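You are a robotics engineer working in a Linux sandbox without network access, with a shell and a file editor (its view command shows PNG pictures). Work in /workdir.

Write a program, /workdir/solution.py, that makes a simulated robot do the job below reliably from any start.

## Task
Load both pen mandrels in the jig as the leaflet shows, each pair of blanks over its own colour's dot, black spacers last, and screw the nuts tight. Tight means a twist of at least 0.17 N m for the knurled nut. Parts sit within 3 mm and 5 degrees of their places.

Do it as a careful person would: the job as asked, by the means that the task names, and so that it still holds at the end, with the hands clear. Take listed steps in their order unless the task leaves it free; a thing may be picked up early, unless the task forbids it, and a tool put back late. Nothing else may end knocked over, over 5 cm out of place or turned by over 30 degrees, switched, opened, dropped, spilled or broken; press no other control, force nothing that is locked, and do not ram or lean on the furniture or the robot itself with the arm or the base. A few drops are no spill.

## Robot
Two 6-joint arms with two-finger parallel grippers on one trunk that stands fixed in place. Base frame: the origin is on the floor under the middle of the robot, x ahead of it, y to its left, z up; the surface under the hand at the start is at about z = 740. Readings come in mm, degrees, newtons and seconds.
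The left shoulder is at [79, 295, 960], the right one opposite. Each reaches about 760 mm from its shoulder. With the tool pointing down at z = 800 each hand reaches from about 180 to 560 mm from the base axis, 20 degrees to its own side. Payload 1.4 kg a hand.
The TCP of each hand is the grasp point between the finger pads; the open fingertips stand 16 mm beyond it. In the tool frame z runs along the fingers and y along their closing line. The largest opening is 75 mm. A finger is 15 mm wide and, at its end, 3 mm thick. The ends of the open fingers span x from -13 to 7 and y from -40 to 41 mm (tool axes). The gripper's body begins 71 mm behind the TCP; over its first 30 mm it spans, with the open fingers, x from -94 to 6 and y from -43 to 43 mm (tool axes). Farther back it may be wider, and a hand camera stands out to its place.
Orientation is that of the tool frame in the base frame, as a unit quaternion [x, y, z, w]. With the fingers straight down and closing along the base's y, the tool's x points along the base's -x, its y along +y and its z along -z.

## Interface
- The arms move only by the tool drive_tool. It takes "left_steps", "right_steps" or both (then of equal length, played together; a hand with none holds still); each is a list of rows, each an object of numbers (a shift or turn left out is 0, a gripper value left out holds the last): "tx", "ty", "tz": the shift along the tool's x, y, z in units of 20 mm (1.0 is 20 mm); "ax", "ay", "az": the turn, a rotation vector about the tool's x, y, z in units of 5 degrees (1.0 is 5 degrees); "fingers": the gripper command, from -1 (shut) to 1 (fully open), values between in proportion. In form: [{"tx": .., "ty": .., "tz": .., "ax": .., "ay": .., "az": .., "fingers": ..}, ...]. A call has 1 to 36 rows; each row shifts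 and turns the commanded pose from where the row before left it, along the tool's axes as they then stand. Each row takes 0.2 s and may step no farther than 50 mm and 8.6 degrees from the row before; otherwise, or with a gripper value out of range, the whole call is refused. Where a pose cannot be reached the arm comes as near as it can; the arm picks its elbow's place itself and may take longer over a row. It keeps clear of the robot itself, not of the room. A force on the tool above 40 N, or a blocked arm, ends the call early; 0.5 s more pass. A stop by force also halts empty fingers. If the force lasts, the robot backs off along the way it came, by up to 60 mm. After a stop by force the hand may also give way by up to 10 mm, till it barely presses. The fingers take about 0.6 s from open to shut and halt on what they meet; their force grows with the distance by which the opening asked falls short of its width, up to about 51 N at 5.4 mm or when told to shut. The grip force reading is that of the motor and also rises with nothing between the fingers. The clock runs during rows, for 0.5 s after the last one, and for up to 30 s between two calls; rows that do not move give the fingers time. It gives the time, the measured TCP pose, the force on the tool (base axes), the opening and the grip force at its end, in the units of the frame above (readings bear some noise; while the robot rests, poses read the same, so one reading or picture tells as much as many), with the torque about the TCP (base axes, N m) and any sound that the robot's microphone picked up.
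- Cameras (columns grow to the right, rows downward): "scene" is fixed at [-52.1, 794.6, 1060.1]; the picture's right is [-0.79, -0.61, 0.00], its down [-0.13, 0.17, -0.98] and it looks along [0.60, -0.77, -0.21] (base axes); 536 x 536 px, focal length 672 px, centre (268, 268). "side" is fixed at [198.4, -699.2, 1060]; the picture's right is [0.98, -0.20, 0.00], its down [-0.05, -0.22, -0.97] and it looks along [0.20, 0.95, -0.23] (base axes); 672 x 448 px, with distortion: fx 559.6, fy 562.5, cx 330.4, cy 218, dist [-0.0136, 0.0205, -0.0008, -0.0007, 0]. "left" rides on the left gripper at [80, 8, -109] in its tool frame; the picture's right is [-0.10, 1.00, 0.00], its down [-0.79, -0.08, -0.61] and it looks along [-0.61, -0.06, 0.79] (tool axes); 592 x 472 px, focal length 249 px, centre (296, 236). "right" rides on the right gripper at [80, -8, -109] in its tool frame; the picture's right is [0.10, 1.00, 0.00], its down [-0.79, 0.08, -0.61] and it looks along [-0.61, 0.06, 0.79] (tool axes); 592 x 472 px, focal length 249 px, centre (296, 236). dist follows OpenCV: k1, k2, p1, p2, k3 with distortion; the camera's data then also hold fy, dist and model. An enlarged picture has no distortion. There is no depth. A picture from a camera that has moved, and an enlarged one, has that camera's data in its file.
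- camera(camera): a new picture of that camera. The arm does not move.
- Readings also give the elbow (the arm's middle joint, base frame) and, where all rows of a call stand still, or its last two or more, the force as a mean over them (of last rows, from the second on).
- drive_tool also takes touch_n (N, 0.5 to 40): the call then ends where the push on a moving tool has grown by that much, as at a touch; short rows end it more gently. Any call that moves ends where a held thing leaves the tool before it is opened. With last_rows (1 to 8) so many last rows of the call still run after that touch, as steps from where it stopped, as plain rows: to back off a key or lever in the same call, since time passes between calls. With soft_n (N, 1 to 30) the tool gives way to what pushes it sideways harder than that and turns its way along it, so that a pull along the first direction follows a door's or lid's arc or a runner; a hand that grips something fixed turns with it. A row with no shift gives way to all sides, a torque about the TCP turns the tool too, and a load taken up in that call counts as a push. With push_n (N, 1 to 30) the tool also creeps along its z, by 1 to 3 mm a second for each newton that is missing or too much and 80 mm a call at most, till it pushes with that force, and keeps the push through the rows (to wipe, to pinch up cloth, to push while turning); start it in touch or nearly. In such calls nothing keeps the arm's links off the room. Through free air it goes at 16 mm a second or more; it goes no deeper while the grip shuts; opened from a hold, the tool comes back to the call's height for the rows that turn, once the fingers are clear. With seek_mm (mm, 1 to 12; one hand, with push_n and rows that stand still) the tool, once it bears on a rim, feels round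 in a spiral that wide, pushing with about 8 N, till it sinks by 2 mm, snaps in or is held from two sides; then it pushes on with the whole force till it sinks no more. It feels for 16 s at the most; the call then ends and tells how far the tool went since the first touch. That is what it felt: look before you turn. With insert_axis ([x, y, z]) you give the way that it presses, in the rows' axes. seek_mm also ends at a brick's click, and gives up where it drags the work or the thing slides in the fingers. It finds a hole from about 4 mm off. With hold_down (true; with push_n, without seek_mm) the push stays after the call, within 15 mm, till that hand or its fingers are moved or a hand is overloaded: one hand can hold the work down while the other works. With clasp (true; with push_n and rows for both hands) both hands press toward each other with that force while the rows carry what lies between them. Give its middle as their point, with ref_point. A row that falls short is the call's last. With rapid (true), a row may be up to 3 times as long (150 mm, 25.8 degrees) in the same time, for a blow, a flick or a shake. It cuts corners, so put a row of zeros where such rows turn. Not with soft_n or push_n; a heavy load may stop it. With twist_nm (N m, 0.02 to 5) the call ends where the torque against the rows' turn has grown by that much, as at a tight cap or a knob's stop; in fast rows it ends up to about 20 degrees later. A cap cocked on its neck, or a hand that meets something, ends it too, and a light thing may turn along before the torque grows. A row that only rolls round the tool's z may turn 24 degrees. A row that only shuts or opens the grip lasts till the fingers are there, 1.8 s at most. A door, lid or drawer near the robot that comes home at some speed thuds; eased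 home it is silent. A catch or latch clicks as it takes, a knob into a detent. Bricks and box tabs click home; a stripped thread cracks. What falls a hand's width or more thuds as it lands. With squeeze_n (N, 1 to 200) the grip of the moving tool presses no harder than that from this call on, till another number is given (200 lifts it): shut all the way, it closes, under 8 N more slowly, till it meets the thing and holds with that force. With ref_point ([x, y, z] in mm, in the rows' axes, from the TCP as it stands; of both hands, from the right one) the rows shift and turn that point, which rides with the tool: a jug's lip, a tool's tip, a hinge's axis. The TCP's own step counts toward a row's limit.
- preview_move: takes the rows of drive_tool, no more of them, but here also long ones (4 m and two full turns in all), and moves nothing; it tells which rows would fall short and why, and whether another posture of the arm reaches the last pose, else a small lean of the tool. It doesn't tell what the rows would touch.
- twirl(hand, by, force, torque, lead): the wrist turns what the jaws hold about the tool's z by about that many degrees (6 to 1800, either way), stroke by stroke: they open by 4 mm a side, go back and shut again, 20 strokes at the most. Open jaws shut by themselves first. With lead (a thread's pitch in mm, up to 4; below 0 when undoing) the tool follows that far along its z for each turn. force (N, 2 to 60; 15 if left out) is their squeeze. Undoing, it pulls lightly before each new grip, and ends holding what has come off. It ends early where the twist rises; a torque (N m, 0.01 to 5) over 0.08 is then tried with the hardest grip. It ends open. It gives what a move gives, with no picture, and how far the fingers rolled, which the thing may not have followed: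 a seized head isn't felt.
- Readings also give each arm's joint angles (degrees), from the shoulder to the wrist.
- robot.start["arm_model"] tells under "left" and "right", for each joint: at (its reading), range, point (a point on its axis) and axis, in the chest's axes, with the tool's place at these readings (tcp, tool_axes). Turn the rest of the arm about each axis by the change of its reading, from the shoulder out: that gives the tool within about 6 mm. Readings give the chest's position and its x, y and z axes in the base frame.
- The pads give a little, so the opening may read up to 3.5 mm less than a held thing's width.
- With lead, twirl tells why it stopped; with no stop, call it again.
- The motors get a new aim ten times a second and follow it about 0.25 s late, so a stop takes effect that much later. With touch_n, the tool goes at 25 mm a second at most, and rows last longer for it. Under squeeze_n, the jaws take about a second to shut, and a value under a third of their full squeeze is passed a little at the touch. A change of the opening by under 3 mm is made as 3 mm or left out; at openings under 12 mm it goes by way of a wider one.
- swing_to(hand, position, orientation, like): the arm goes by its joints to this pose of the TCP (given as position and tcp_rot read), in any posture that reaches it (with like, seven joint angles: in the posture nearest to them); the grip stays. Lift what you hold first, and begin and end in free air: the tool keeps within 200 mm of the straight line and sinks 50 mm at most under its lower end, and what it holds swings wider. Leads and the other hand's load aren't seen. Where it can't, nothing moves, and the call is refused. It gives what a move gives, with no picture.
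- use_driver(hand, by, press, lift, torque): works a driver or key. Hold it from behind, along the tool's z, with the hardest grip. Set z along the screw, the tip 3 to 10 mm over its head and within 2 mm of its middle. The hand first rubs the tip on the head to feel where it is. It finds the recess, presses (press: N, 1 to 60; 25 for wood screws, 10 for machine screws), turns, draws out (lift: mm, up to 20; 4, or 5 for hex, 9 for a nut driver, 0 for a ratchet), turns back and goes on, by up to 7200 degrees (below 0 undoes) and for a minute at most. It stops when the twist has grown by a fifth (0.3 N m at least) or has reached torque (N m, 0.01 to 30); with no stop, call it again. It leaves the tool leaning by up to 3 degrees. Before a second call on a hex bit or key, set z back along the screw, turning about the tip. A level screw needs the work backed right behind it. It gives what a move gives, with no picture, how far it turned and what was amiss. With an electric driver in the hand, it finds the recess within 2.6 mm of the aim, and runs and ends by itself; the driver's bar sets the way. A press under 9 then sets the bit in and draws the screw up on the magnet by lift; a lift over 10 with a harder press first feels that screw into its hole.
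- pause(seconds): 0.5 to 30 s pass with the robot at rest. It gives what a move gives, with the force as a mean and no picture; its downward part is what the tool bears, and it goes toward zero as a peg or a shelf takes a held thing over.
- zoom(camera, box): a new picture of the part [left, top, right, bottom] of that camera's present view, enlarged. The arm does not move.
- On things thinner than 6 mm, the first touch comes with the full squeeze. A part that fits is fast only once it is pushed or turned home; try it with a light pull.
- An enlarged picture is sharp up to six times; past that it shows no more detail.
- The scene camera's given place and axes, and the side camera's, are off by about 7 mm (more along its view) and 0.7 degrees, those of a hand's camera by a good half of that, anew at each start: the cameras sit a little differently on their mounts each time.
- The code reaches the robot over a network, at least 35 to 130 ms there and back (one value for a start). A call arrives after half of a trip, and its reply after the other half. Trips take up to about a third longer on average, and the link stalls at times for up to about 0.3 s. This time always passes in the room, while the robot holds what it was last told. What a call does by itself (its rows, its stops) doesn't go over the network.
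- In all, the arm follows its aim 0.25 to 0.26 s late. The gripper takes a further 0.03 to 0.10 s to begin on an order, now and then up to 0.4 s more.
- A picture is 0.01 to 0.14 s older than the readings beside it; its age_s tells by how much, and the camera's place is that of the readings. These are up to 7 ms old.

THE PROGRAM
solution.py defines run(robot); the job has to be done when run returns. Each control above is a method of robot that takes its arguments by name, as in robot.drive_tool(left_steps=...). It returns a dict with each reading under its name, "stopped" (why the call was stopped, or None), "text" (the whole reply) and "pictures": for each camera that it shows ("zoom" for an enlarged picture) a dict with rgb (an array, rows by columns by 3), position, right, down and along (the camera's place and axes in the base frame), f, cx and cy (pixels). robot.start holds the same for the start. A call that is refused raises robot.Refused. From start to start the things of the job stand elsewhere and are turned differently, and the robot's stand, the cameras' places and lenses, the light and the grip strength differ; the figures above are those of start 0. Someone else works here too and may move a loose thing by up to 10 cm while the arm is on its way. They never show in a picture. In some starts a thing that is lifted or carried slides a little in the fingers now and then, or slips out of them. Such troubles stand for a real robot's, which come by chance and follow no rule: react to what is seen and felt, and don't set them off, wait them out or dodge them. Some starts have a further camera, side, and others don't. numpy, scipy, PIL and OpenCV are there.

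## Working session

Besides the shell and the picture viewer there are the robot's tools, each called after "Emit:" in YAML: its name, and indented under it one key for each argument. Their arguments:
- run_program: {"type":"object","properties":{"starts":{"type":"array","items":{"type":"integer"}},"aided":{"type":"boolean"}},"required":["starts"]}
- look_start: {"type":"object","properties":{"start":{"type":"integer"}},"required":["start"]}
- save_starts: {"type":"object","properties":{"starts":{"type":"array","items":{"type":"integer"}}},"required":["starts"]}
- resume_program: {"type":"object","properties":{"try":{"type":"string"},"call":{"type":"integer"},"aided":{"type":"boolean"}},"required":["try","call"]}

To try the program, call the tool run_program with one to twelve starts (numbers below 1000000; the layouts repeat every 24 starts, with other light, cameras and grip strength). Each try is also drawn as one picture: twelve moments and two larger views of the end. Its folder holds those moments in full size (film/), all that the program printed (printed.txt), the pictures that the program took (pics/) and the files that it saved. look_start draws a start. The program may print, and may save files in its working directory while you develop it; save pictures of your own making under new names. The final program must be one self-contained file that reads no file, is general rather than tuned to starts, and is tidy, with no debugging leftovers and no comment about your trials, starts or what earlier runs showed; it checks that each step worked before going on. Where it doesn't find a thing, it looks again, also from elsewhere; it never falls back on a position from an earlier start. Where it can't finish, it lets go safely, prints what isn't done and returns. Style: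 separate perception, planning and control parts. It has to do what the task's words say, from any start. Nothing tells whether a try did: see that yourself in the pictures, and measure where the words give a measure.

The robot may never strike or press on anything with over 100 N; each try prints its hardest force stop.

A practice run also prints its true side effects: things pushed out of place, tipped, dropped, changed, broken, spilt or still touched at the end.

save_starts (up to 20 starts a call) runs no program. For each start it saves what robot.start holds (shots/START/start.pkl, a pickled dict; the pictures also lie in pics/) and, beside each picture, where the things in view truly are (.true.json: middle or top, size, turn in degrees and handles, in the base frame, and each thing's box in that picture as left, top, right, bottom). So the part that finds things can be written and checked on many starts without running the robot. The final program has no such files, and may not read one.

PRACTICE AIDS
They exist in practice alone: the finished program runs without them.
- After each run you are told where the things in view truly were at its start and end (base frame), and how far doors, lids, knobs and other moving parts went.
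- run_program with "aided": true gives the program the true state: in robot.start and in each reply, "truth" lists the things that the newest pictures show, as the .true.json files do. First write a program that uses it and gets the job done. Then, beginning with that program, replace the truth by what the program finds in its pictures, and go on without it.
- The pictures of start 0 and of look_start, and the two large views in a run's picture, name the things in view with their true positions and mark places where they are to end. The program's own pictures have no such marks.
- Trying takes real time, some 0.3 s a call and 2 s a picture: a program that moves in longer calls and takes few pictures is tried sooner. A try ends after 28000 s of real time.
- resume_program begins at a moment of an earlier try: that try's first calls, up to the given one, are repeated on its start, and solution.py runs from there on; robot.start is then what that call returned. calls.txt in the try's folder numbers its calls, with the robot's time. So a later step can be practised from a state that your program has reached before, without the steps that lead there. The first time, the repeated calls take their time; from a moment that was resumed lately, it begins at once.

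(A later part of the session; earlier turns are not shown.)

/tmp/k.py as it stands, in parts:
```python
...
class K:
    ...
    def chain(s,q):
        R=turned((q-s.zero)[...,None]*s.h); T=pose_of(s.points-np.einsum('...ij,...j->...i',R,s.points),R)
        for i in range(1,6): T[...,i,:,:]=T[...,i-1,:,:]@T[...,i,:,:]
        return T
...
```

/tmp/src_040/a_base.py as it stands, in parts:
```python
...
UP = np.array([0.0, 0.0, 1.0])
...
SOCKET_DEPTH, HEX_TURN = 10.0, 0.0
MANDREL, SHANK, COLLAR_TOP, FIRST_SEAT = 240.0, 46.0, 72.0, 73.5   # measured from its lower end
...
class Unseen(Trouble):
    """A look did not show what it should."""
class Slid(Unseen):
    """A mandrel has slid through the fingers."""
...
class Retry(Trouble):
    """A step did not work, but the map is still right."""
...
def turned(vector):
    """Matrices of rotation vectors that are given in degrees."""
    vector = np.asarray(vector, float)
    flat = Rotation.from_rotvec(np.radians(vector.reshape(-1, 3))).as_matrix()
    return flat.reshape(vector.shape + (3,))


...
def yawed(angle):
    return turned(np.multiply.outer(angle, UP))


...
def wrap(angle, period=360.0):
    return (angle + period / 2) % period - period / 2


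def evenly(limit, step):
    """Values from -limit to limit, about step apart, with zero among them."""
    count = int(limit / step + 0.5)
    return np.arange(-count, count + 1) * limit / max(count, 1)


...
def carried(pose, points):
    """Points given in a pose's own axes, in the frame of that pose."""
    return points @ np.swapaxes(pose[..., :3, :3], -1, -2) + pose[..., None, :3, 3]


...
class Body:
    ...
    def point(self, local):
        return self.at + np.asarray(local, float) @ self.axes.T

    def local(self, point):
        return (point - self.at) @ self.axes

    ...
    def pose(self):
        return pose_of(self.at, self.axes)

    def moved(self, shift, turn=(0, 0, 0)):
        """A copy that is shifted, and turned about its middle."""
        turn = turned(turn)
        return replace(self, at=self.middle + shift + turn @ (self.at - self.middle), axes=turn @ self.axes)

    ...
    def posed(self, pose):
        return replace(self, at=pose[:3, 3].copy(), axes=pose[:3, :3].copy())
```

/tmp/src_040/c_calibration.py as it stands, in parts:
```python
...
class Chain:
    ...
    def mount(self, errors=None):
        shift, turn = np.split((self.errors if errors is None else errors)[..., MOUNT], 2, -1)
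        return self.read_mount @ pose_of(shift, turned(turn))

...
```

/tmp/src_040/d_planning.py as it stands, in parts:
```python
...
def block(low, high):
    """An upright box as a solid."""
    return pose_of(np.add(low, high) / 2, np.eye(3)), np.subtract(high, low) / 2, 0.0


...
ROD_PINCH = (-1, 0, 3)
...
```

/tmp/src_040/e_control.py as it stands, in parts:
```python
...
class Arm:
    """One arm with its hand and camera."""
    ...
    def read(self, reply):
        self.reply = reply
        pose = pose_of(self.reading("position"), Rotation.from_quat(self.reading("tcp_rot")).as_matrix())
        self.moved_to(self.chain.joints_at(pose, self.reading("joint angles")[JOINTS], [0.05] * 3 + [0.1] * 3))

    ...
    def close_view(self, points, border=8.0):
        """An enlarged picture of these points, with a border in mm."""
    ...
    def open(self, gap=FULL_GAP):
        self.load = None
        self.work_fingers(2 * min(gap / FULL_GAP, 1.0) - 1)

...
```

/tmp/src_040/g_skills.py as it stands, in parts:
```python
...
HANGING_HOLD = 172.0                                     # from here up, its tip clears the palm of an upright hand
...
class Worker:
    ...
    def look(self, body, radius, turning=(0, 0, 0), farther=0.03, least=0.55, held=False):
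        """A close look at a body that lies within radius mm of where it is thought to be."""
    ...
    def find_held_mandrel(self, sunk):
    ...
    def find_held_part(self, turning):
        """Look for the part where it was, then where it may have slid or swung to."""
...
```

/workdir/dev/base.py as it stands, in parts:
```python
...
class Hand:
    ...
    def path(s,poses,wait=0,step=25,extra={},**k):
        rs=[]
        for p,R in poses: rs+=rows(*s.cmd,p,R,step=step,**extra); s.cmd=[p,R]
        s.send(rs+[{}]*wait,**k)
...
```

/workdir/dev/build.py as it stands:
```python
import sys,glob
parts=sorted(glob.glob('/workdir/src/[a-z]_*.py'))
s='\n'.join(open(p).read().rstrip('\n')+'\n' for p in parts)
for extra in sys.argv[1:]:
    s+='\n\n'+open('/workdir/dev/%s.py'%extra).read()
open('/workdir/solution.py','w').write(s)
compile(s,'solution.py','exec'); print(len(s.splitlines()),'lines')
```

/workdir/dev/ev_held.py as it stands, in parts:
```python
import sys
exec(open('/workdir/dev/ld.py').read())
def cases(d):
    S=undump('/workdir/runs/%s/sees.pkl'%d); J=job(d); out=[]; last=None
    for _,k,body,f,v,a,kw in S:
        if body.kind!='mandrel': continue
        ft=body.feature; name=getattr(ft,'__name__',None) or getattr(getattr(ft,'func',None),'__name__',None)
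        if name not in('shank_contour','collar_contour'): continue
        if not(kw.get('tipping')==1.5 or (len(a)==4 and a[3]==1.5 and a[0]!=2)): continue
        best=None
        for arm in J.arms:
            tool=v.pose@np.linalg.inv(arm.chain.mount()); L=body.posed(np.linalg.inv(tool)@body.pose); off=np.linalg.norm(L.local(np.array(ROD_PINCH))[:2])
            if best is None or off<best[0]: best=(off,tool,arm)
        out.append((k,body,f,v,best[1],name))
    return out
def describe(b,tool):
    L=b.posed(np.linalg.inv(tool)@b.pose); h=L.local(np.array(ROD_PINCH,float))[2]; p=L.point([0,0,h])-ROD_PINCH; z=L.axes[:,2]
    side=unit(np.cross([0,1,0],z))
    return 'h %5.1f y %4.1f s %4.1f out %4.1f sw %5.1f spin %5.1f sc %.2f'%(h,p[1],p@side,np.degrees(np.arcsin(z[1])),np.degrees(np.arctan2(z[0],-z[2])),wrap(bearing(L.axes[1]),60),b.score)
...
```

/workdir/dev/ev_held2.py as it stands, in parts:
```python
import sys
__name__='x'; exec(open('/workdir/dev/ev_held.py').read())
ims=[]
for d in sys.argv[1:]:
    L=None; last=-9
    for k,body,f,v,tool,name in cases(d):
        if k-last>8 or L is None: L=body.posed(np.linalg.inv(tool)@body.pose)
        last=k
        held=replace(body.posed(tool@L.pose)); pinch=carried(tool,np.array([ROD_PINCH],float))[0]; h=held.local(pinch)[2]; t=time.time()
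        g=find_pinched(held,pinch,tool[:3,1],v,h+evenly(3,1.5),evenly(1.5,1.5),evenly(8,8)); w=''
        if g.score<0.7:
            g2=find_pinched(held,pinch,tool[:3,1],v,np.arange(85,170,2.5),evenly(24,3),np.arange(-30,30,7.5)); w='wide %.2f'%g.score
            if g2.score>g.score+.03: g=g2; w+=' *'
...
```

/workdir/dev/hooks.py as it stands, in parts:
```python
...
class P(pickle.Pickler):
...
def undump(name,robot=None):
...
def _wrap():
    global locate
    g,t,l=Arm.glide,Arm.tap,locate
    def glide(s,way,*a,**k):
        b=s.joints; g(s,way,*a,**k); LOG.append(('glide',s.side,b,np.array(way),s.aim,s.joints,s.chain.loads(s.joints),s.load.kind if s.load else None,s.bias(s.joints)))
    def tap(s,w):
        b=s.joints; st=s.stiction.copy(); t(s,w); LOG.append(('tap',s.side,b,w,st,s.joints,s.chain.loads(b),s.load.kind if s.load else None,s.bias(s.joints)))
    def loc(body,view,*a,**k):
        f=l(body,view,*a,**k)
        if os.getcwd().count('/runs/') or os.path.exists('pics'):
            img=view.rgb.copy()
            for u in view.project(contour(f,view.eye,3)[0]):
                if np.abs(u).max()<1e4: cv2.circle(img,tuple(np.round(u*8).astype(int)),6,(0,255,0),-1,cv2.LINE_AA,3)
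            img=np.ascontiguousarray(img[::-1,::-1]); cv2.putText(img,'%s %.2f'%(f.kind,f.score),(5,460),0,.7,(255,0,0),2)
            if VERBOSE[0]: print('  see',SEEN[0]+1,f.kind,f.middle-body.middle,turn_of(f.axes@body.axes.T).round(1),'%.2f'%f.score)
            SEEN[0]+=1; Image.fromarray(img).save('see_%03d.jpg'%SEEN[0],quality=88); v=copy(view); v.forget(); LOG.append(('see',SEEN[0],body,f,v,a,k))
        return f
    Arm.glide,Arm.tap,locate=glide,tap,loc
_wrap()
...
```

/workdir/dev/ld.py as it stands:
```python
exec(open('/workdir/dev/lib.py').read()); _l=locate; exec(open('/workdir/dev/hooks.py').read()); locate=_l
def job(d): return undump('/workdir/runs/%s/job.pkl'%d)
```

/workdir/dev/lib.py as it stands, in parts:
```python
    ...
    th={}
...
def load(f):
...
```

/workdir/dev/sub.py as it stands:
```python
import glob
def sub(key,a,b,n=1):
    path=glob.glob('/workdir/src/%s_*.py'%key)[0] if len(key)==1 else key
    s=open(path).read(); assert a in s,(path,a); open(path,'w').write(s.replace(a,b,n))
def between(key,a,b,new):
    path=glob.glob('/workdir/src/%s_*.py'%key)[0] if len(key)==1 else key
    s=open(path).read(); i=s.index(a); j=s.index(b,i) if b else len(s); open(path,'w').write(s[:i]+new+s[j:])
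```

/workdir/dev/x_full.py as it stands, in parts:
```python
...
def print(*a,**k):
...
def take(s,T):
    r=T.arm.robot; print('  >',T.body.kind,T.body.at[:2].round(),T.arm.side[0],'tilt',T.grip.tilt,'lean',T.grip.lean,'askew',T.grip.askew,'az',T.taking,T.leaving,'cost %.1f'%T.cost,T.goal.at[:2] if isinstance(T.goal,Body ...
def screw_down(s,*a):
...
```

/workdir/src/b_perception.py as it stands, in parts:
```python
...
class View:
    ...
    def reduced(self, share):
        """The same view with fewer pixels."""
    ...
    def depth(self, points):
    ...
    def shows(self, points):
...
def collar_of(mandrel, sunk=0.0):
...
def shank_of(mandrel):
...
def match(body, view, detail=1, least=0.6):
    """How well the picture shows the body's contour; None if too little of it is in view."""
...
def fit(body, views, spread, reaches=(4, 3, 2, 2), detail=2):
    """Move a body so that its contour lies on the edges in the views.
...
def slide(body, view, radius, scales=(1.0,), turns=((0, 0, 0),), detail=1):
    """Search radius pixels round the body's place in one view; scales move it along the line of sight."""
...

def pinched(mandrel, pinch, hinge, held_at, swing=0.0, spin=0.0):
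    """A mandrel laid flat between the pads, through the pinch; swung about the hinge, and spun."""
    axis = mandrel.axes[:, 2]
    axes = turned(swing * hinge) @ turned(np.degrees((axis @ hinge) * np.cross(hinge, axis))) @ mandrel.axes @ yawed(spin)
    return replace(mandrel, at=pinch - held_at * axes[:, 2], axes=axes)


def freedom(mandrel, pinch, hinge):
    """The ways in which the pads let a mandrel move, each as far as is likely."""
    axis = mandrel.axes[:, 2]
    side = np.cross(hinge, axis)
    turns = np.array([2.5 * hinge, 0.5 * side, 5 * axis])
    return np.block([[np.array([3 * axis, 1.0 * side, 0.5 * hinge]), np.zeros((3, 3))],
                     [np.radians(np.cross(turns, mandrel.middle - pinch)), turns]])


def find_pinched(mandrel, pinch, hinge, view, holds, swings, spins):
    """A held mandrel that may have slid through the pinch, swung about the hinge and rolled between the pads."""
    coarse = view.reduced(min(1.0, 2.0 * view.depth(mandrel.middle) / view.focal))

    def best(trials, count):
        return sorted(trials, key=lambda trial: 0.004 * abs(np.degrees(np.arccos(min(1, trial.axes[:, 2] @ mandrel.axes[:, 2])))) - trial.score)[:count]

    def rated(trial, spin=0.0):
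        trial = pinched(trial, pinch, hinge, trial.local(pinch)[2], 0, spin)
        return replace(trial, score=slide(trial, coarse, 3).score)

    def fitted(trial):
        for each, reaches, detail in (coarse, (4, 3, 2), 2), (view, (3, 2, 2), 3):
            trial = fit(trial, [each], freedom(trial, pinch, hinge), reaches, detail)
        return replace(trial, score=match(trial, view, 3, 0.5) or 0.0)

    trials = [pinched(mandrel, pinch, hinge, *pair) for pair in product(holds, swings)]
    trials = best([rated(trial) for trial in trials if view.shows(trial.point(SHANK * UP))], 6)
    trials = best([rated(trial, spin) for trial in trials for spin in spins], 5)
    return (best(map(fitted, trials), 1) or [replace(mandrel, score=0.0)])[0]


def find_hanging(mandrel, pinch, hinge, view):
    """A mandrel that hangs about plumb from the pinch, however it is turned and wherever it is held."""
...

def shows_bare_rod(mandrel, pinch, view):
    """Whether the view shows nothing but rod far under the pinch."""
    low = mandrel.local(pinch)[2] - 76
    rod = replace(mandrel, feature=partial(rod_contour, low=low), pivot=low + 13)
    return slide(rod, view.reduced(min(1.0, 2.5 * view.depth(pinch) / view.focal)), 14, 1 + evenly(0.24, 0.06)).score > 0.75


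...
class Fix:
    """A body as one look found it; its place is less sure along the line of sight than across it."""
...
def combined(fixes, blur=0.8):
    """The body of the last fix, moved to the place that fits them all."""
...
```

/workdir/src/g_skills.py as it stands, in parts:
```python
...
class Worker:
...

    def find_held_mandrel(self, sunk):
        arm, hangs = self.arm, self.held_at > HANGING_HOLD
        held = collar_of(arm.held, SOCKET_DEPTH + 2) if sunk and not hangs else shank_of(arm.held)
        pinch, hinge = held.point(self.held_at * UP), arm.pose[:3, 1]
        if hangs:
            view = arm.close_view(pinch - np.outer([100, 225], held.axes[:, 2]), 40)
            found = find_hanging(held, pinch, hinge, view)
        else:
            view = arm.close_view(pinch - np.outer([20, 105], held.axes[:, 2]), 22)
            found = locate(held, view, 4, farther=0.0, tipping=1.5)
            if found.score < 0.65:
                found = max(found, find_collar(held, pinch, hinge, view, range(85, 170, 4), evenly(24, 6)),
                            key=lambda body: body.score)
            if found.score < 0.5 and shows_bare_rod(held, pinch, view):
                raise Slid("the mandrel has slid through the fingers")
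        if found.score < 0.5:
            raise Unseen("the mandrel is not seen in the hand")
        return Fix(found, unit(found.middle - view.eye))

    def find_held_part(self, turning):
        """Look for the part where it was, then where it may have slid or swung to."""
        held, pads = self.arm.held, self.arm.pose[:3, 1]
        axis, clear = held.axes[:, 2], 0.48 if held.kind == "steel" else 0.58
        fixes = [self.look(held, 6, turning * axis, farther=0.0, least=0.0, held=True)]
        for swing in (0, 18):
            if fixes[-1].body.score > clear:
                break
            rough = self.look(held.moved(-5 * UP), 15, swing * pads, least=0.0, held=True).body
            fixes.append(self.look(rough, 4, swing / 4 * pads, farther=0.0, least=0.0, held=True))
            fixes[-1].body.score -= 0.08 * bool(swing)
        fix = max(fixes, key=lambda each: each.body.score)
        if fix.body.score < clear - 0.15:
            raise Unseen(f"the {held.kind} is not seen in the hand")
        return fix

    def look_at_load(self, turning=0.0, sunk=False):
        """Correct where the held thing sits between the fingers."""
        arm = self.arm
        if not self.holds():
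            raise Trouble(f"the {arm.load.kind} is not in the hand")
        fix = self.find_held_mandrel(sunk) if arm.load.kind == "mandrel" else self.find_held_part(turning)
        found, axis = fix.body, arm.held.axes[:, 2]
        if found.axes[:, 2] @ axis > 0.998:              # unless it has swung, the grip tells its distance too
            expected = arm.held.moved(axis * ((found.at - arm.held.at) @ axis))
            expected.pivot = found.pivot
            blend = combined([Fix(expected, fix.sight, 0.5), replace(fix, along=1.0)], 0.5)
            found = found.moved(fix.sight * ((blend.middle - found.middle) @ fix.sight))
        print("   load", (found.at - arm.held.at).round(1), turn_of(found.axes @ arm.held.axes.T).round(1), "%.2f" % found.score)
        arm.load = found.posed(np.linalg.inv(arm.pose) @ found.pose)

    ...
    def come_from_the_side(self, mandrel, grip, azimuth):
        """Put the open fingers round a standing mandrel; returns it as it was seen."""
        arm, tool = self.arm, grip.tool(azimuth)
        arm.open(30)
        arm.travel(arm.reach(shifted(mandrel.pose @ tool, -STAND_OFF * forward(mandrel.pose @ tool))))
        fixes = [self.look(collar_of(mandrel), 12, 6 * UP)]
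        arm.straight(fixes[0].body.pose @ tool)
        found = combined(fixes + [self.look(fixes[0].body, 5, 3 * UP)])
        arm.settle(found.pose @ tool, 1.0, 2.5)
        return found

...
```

View /tmp/a.png

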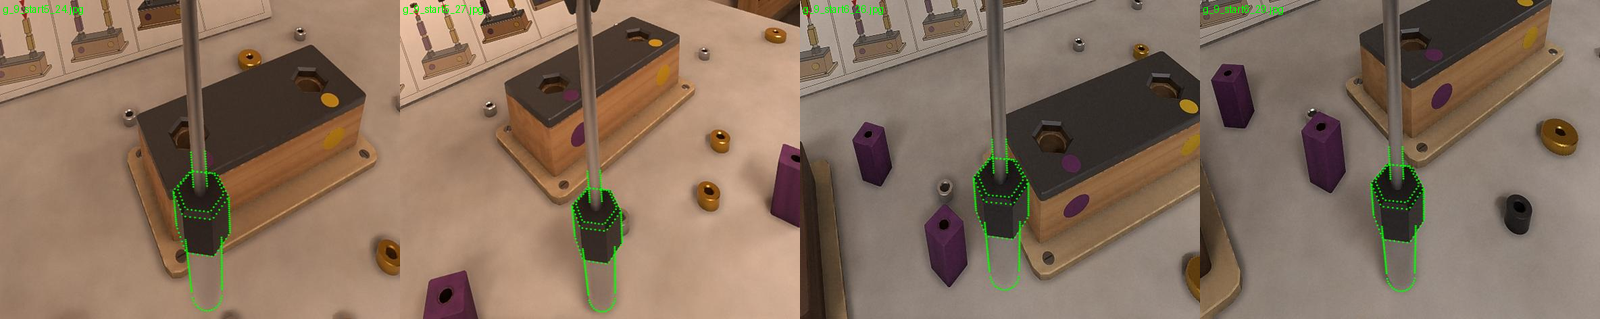

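```bash
cd /workdir; python3 - <<'E'
import sys; sys.path.insert(0,'/workdir/dev')
from sub import *
between('b','def pinched(','def shows_bare_rod(','''def pinched(mandrel, pinch, hinge, held_at, swing=0.0, spin=0.0):
    """A mandrel laid flat between the pads, through the pinch; swung about the hinge, and spun."""
    axis = mandrel.axes[:, 2]
    axes = turned(swing * hinge) @ turned(np.degrees((axis @ hinge) * np.cross(hinge, axis))) @ mandrel.axes @ yawed(spin)
    return replace(mandrel, at=pinch - held_at * axes[:, 2], axes=axes)


def freedom(mandrel, pinch, hinge, sideways):
    """The ways in which the pads let a mandrel move, each as far as is likely."""
    axis = mandrel.axes[:, 2]
    side = np.cross(hinge, axis)
    turns = np.array([2.5 * hinge, 0.5 * side, 5 * axis])
    return np.block([[np.array([3 * axis, sideways * side, 0.5 * hinge]), np.zeros((3, 3))],
                     [np.radians(np.cross(turns, mandrel.middle - pinch)), turns]])


def find_pinched(mandrel, pinch, hinge, view, holds, swings, spins):
    """A held mandrel that may have slid through the pinch, swung about the hinge and rolled between the pads."""
    coarse = view.reduced(min(1.0, 2.0 * view.depth(mandrel.middle) / view.focal))

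    def best(trials, count):
        return sorted(trials, key=lambda trial: 0.003 * np.linalg.norm(trial.local(pinch)[:2]) - trial.score
                      + 0.2 * np.linalg.norm(trial.axes[:, 2] - mandrel.axes[:, 2]))[:count]

    def rated(trial):
        return replace(trial, score=slide(trial, coarse, 3).score)

    def fitted(trial, sideways):
        for each, reaches, detail in (coarse, (4, 3, 2), 2), (view, (3, 2, 2), 3):
            trial = fit(trial, [each], freedom(trial, pinch, hinge, sideways), reaches, detail)
        return replace(trial, score=match(trial, view, 3, 0.5) or 0.0)

    trials = [pinched(mandrel, pinch, hinge, *pair) for pair in product(holds, swings)]
    trials = best([rated(trial) for trial in trials if view.shows(trial.point(SHANK * UP))], 6)
    trials = best([rated(replace(trial, axes=trial.axes @ yawed(spin))) for trial in trials for spin in spins], 5)
    return (best([fitted(*pair) for pair in product(trials, (1, 6))], 1) or [replace(mandrel, score=0.0)])[0]


''')
between('g','    def find_held_mandrel(','    def find_held_part(','''    def find_held_mandrel(self, sunk):
        """Look for the mandrel where it was, then wherever it may have slid, swung and rolled to."""
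        arm, hangs = self.arm, self.held_at > HANGING_HOLD
        held = collar_of(arm.held, SOCKET_DEPTH + 2) if sunk and not hangs else shank_of(arm.held)
        pinch = carried(arm.pose, arm.load.point([[0, 0, self.held_at]]) * [1, 0, 1])[0]
        view = arm.close_view(pinch - np.outer([100, 225] if hangs else [20, 105], held.axes[:, 2]), 40 if hangs else 22)
        search = partial(find_pinched, held, pinch, arm.pose[:3, 1], view)
        found = search(self.held_at + evenly(3, 1.5), evenly(1.5, 1.5), evenly(8, 8))
        if found.score < 0.72:
            holds, swings = (np.arange(165, 237, 5), evenly(21, 1.2)) if hangs else (np.arange(85, 170, 2.5), evenly(24, 3))
            found = max(found, search(holds, swings, np.arange(-30, 30, 7.5)), key=lambda body: body.score + 0.03 * (body is found))
        if found.score > 0.5:
            return found
        if not hangs and shows_bare_rod(held, pinch, view):
            raise Slid("the mandrel has slid through the fingers")
        raise Unseen("the mandrel is not seen in the hand")

''')
sub('g','''            raise Unseen(f"the {held.kind} is not seen in the hand")
        return fix
''','''            raise Unseen(f"the {held.kind} is not seen in the hand")
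        found = fix.body
        if found.axes[:, 2] @ axis < 0.998:
            return found
        expected = held.moved(axis * ((found.at - held.at) @ axis))   # unless it has swung, the grip tells its distance too
        blend = combined([Fix(expected, fix.sight, 0.5), fix], 0.5)
        return found.moved(fix.sight * ((blend.middle - found.middle) @ fix.sight))
''')
between('g','        fix = self.find_held_mandrel(sunk) if','        print("   load"','''        found = self.find_held_mandrel(sunk) if arm.load.kind == "mandrel" else self.find_held_part(turning)
''')
sub('g','''        fixes = [self.look(collar_of(mandrel), 12, 6 * UP)]
''','''        fixes = [self.look(collar_of(mandrel), 12, 30 * UP)]
        if abs(wrap(fixes[0].body.yaw - mandrel.yaw)) > 12:
            mandrel.at, mandrel.axes = fixes[0].body.at, fixes[0].body.axes
            raise Retry("the mandrel is turned")
''')
E
python3 - <<'E'
__name__='x'; exec(open('/workdir/dev/ev_held.py').read())
for d in ('039_start5','039_start6'):
    S=undump('/workdir/runs/%s/sees.pkl'%d); J=job(d); prev=None; groups=[]
    for e in S:
        _,k,body,f,v,a,kw=e
        if body.kind=='mandrel' and len(a)==4 and a[0]==2 and a[3]==1.5:
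            if groups and np.allclose(groups[-1][-1][4].pose,v.pose): groups[-1].append(e)
            else: groups.append([e])
    for G in groups:
        _,k,body,f,v,a,kw=max(G,key=lambda e:e[3].score)
        best=None
        for arm in J.arms:
            tool=v.pose@np.linalg.inv(arm.chain.mount()); L=f.posed(np.linalg.inv(tool)@f.pose); off=abs(L.axes[1,2])
            if best is None or off<best[0]: best=(off,tool)
        tool=best[1]; pinch=carried(tool,np.array([ROD_PINCH],float))[0]; t=time.time()
        plumb=replace(body,axes=np.eye(3)); plumb.at=pinch-173*UP
        g=find_pinched(plumb,pinch,tool[:3,1],v,np.arange(165,237,5),evenly(21,1.2),np.arange(-30,30,7.5))
        print(d,k,'old',describe(f,tool),'\n             new',describe(g,tool),'t %.1f'%(time.time()-t),g.axes[:,2])
E
sed -i 's/off=np.linalg.norm(L.local(np.array(ROD_PINCH))\[:2\])/off=abs(L.axes[1,2])/' dev/ev_held.py
sed -i 's/pinch=carried(tool,np.array(\[ROD_PINCH\],float))\[0\]; h=held.local(pinch)\[2\]/h=L.local(np.array(ROD_PINCH))[2]; pinch=carried(tool,L.point([[0,0,h]])*[1,0,1])[0]/; s/g.score<0.7:/g.score<0.72:/' dev/ev_held2.py
python3 dev/ev_held2.py 039_start2 036_start7 036_start9 036_start14 | cut -c4-130 | head -90
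```

```text
039_start5 24 old h 194.0 y -0.0 s -0.6 out  0.1 sw -33.1 spin  14.0 sc 0.73 
             new h 194.3 y -0.1 s -0.2 out  0.1 sw -33.2 spin  13.8 sc 0.73 t 0.7 [ 0.1  -0.04  0.99]
039_start5 27 old h 193.1 y  0.1 s -1.4 out  0.1 sw -33.0 spin  14.9 sc 0.78 
             new h 194.0 y -0.0 s -0.4 out  0.1 sw -33.2 spin  14.5 sc 0.78 t 0.6 [-0. -0.  1.]
039_start6 26 old h 187.2 y  0.0 s -9.1 out -0.2 sw -27.6 spin  14.4 sc 0.73 
             new h 187.9 y -0.1 s -8.5 out -0.3 sw -27.7 spin  14.4 sc 0.73 t 0.7 [ 0.02 -0.    1.  ]
039_start6 29 old h 186.9 y  0.1 s -9.3 out -0.3 sw -27.6 spin  14.1 sc 0.78 
             new h 188.4 y -0.1 s -8.0 out -0.3 sw -27.8 spin  13.5 sc 0.78 t 0.6 [ 0. -0.  1.]
_start2 3 sha old 0.43 h 103.8 y -0.3 s -8.5 out  0.0 sw -66.1 spin   1.8 sc 0.84 t 0.8 wide 0.56 *
_start2 7 sha old 0.65 h 103.7 y -0.4 s -9.1 out -0.2 sw -65.6 spin  -1.2 sc 0.79 t 0.1 
_start2 11 sha old 0.62 h 102.8 y -0.2 s -10.2 out  0.1 sw -63.3 spin   1.8 sc 0.83 t 0.1 
_start2 15 sha old 0.64 h 102.5 y -0.2 s -11.3 out  0.1 sw -62.5 spin   1.6 sc 0.80 t 0.1 
_start2 19 sha old 0.60 h 102.5 y -0.1 s -11.5 out  0.1 sw -62.6 spin   1.5 sc 0.79 t 0.7 wide 0.67 *
_start2 23 sha old 0.64 h 102.4 y -0.1 s -12.0 out  0.2 sw -62.3 spin  -0.1 sc 0.84 t 0.1 
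_start2 27 sha old 0.66 h 102.4 y  0.0 s -12.1 out  0.2 sw -62.3 spin   3.0 sc 0.84 t 0.1 
_start2 28 sha old 0.18 h 133.6 y  0.1 s -11.4 out  0.4 sw -66.4 spin  -0.0 sc 0.76 t 0.7 wide 0.22 *
_start2 32 sha old 0.54 h 133.8 y -0.0 s -10.7 out  0.3 sw -66.7 spin  -0.3 sc 0.78 t 0.1 
_start2 36 sha old 0.53 h 133.9 y -0.1 s -10.4 out  0.2 sw -66.8 spin  -0.2 sc 0.78 t 0.1 
_start2 41 sha old 0.64 h 134.0 y -0.1 s -10.1 out  0.1 sw -66.9 spin  -0.3 sc 0.79 t 0.1 
_start2 45 sha old 0.64 h 134.1 y -0.1 s -9.9 out  0.1 sw -66.9 spin   0.2 sc 0.79 t 0.1 
_start2 50 sha old 0.64 h 134.1 y -0.1 s -9.8 out  0.1 sw -67.1 spin   0.4 sc 0.79 t 0.1 
_start2 54 sha old 0.64 h 134.1 y -0.1 s -9.7 out  0.1 sw -67.1 spin   0.0 sc 0.80 t 0.1 
_start2 59 col old 0.81 h 134.1 y -0.1 s -9.6 out  0.1 sw -67.2 spin  -0.3 sc 0.76 t 0.1 
_start2 60 sha old 0.66 h 134.1 y -0.1 s -9.7 out  0.1 sw -67.2 spin   0.2 sc 0.78 t 0.1 
_start2 120 sha old 0.78 h 103.0 y  0.0 s  0.4 out  0.2 sw -61.9 spin -21.6 sc 0.79 t 0.1 
_start2 121 sha old 0.74 h 103.0 y -0.0 s  0.3 out  0.2 sw -61.8 spin -21.1 sc 0.75 t 0.1 
_start2 122 sha old 0.78 h 102.9 y  0.2 s  0.1 out  0.3 sw -61.4 spin -23.1 sc 0.75 t 0.1 
_start2 123 sha old 0.76 h 103.0 y  0.0 s  0.2 out  0.1 sw -62.1 spin -21.8 sc 0.78 t 0.1 
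_start2 124 sha old 0.74 h 102.9 y -0.0 s  0.2 out  0.1 sw -62.1 spin -21.8 sc 0.76 t 0.1 
_start7 3 sha old 0.85 h 105.6 y -1.0 s -0.1 out -0.5 sw -63.9 spin -29.9 sc 0.85 t 0.1 
_start7 6 sha old 0.79 h 105.6 y -1.1 s -0.3 out -0.5 sw -62.7 spin  29.0 sc 0.79 t 0.1 
_start7 10 sha old 0.75 h 104.5 y -0.9 s -0.3 out -0.4 sw -62.4 spin  28.1 sc 0.76 t 0.1 
_start7 13 sha old 0.20 h 113.2 y  0.4 s -0.2 out  0.1 sw -62.4 spin -21.5 sc 0.28 t 0.7 wide 0.21 *
_start7 14 sha old 0.22 h 116.6 y  0.0 s -0.4 out  0.3 sw -54.7 spin -23.9 sc 0.21 t 0.7 wide 0.17 *
_start7 15 sha old 0.35 h 116.2 y  0.3 s -0.4 out  0.3 sw -55.2 spin -24.1 sc 0.25 t 0.7 wide 0.16 *
_start7 16 sha old 0.25 h 107.0 y -0.1 s -3.5 out -0.1 sw -60.3 spin -22.3 sc 0.19 t 0.7 wide 0.19
_start7 17 sha old 0.25 h 117.0 y  0.4 s -0.3 out  0.4 sw -54.1 spin -19.4 sc 0.24 t 0.7 wide 0.16 *
_start7 18 sha old 0.26 h 115.2 y  0.3 s -1.9 out  0.2 sw -54.7 spin -20.1 sc 0.24 t 0.7 wide 0.16 *
_start7 19 sha old 0.40 h 115.4 y  0.2 s -0.6 out  0.2 sw -55.4 spin -19.8 sc 0.25 t 0.7 wide 0.20 *
_start7 20 sha old 0.29 h 115.3 y  0.3 s -1.4 out  0.3 sw -54.5 spin -17.1 sc 0.21 t 0.7 wide 0.14 *
_start7 21 sha old 0.20 h 112.9 y  0.4 s -0.2 out  0.0 sw -63.3 spin -24.2 sc 0.23 t 0.7 wide 0.15 *
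_start7 22 sha old 0.34 h 118.9 y -0.2 s -0.4 out -0.5 sw -50.1 spin  25.7 sc 0.19 t 0.7 wide 0.16 *
_start7 23 sha old 0.32 h 112.7 y  0.3 s -0.3 out -0.0 sw -63.9 spin -21.5 sc 0.24 t 0.7 wide 0.20 *
_start7 24 sha old 0.34 h 116.0 y  0.2 s -0.3 out  0.2 sw -54.0 spin -16.6 sc 0.20 t 0.7 wide 0.15 *
_start7 25 sha old 0.25 h 112.8 y  0.5 s -0.2 out  0.1 sw -63.2 spin -24.9 sc 0.23 t 0.7 wide 0.16 *
_start7 28 sha old 0.25 h 165.6 y  0.3 s  0.8 out  0.2 sw -38.8 spin -19.0 sc 0.20 t 0.7 wide 0.04 *
_start7 29 sha old 0.45 h 103.8 y -1.0 s -0.3 out -0.7 sw -61.7 spin  25.3 sc 0.08 t 0.7 wide 0.08
_start7 30 sha old 0.44 h 103.6 y -0.9 s -0.4 out -0.8 sw -62.5 spin  25.0 sc 0.07 t 0.8 wide 0.07
_start7 31 sha old 0.42 h 104.0 y -0.9 s -0.4 out -0.5 sw -60.6 spin  26.0 sc 0.07 t 0.8 wide 0.07
_start7 32 sha old 0.34 h 142.0 y  0.1 s -0.1 out -0.2 sw -43.9 spin -10.1 sc 0.12 t 0.7 wide 0.07 *
_start7 33 sha old 0.34 h 106.5 y -0.6 s -0.5 out  0.4 sw -72.8 spin  13.4 sc 0.14 t 0.7 wide 0.08 *
_start7 34 sha old 0.33 h 102.7 y -0.7 s -2.9 out -0.7 sw -62.3 spin  25.6 sc 0.07 t 0.7 wide 0.07
_start7 35 sha old 0.26 h 103.6 y -0.8 s -0.3 out -0.7 sw -62.2 spin  26.2 sc 0.07 t 0.7 wide 0.07
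_start7 36 sha old 0.26 h  84.5 y  0.3 s -0.4 out -0.8 sw -62.9 spin  28.2 sc 0.09 t 0.7 wide 0.06 *
_start7 37 sha old 0.28 h 103.8 y -0.8 s -0.4 out -0.6 sw -61.5 spin -25.9 sc 0.07 t 0.7 wide 0.07
_start7 38 sha old 0.26 h 103.3 y -0.7 s -1.4 out -0.7 sw -62.0 spin  26.2 sc 0.08 t 0.7 wide 0.08
_start7 39 sha old 0.23 h 103.4 y -0.8 s -1.3 out -0.5 sw -60.9 spin  18.1 sc 0.08 t 0.7 wide 0.08
_start7 40 sha old 0.15 h 103.9 y -0.8 s -0.3 out -0.5 sw -60.8 spin  19.0 sc 0.07 t 0.7 wide 0.07
_start9 3 sha old 0.29 h 149.4 y -0.3 s  0.4 out  0.1 sw -68.9 spin  22.5 sc 0.26 t 0.8 wide 0.09 *
_start9 4 sha old 0.32 h 115.0 y  0.6 s  0.2 out -0.5 sw -37.7 spin   0.3 sc 0.21 t 0.8 wide 0.09 *
_start9 5 sha old 0.34 h 151.9 y -0.3 s -0.6 out  0.6 sw -61.9 spin  -5.1 sc 0.24 t 0.8 wide 0.09 *
_start9 6 sha old 0.41 h 114.4 y  0.6 s  0.3 out -0.3 sw -38.0 spin   1.7 sc 0.19 t 0.8 wide 0.09 *
_start9 7 sha old 0.29 h 151.0 y -0.3 s  0.2 out  0.2 sw -66.8 spin  18.6 sc 0.25 t 0.8 wide 0.09 *
_start9 8 sha old 0.21 h 113.8 y  0.7 s  0.2 out -0.4 sw -38.5 spin  -6.1 sc 0.21 t 0.8 wide 0.08 *
_start9 9 sha old 0.23 h 152.3 y -0.3 s  0.1 out  0.6 sw -61.7 spin  -4.9 sc 0.23 t 0.7 wide 0.09 *
_start9 10 sha old 0.34 h 114.5 y  0.7 s  0.3 out -0.3 sw -37.8 spin   1.2 sc 0.21 t 0.8 wide 0.10 *
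_start9 11 sha old 0.23 h 151.1 y -0.3 s  0.8 out  0.3 sw -66.9 spin  18.0 sc 0.26 t 0.8 wide 0.05 *
_start9 12 sha old 0.26 h 113.4 y  0.6 s  0.4 out -0.4 sw -37.4 spin  -7.1 sc 0.21 t 0.8 wide 0.09 *
_start9 13 sha old 0.26 h 151.0 y -0.3 s  0.3 out  0.3 sw -67.0 spin  18.8 sc 0.24 t 0.8 wide 0.09 *
_start9 14 sha old 0.51 h 114.7 y  0.7 s  0.3 out -0.3 sw -37.7 spin   2.7 sc 0.23 t 0.8 wide 0.07 *
_start9 15 sha old 0.48 h 152.2 y -0.3 s  4.5 out  0.4 sw -68.0 spin  11.8 sc 0.30 t 0.7 wide 0.09 *
_start9 20 sha old 0.63 h 104.7 y -0.6 s  0.3 out -0.1 sw -57.8 spin  12.0 sc 0.63 t 0.7 wide 0.63
_start9 23 sha old 0.64 h 104.8 y -0.6 s  0.7 out -0.1 sw -57.9 spin  11.5 sc 0.63 t 0.8 wide 0.63
_start14 3 sha old 0.81 h 104.3 y -0.2 s  2.2 out -0.1 sw -61.9 spin  21.5 sc 0.80 t 0.1 
_start14 6 sha old 0.75 h 106.4 y -0.2 s  2.9 out -0.1 sw -61.8 spin  18.9 sc 0.75 t 0.1 
_start14 10 sha old 0.73 h 104.3 y -0.3 s -0.1 out -0.2 sw -61.8 spin -20.8 sc 0.74 t 0.8 wide 0.70 *
_start14 13 sha old 0.80 h 104.3 y -0.2 s  0.2 out -0.2 sw -62.0 spin -21.8 sc 0.80 t 0.1 
```

```bash
cd /workdir; python3 - <<'E'
import sys; sys.path.insert(0,'/workdir/dev')
from sub import *
sub('dev/x_full.py',"if isinstance(T.goal,Body) else T.goal.colour,","if isinstance(T.goal,Body) else T.goal and T.goal.colour,")
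sub('dev/hooks.py','''    global locate
    g,t,l=Arm.glide,Arm.tap,locate
''','''    global locate,find_pinched
    g,t,l,fp=Arm.glide,Arm.tap,locate,find_pinched
''')
sub('dev/hooks.py','''    def loc(body,view,*a,**k):
        f=l(body,view,*a,**k)
''','''    def loc(body,view,*a,**k): return show(l(body,view,*a,**k),body,view,a,k)
    def pin(body,p,h,view,*a): return show(fp(body,p,h,view,*a),body,view,(p,h,*a),{'pinched':1})
    def show(f,body,view,a,k):
''')
sub('dev/hooks.py','Arm.glide,Arm.tap,locate=glide,tap,loc','Arm.glide,Arm.tap,locate,find_pinched=glide,tap,loc,pin')
sub('dev/ld.py',"_l=locate; exec(open('/workdir/dev/hooks.py').read()); locate=_l","_l=locate,find_pinched; exec(open('/workdir/dev/hooks.py').read()); locate,find_pinched=_l")
E
python3 dev/build.py hooks x_full x_short
```

```text
3088 lines
```

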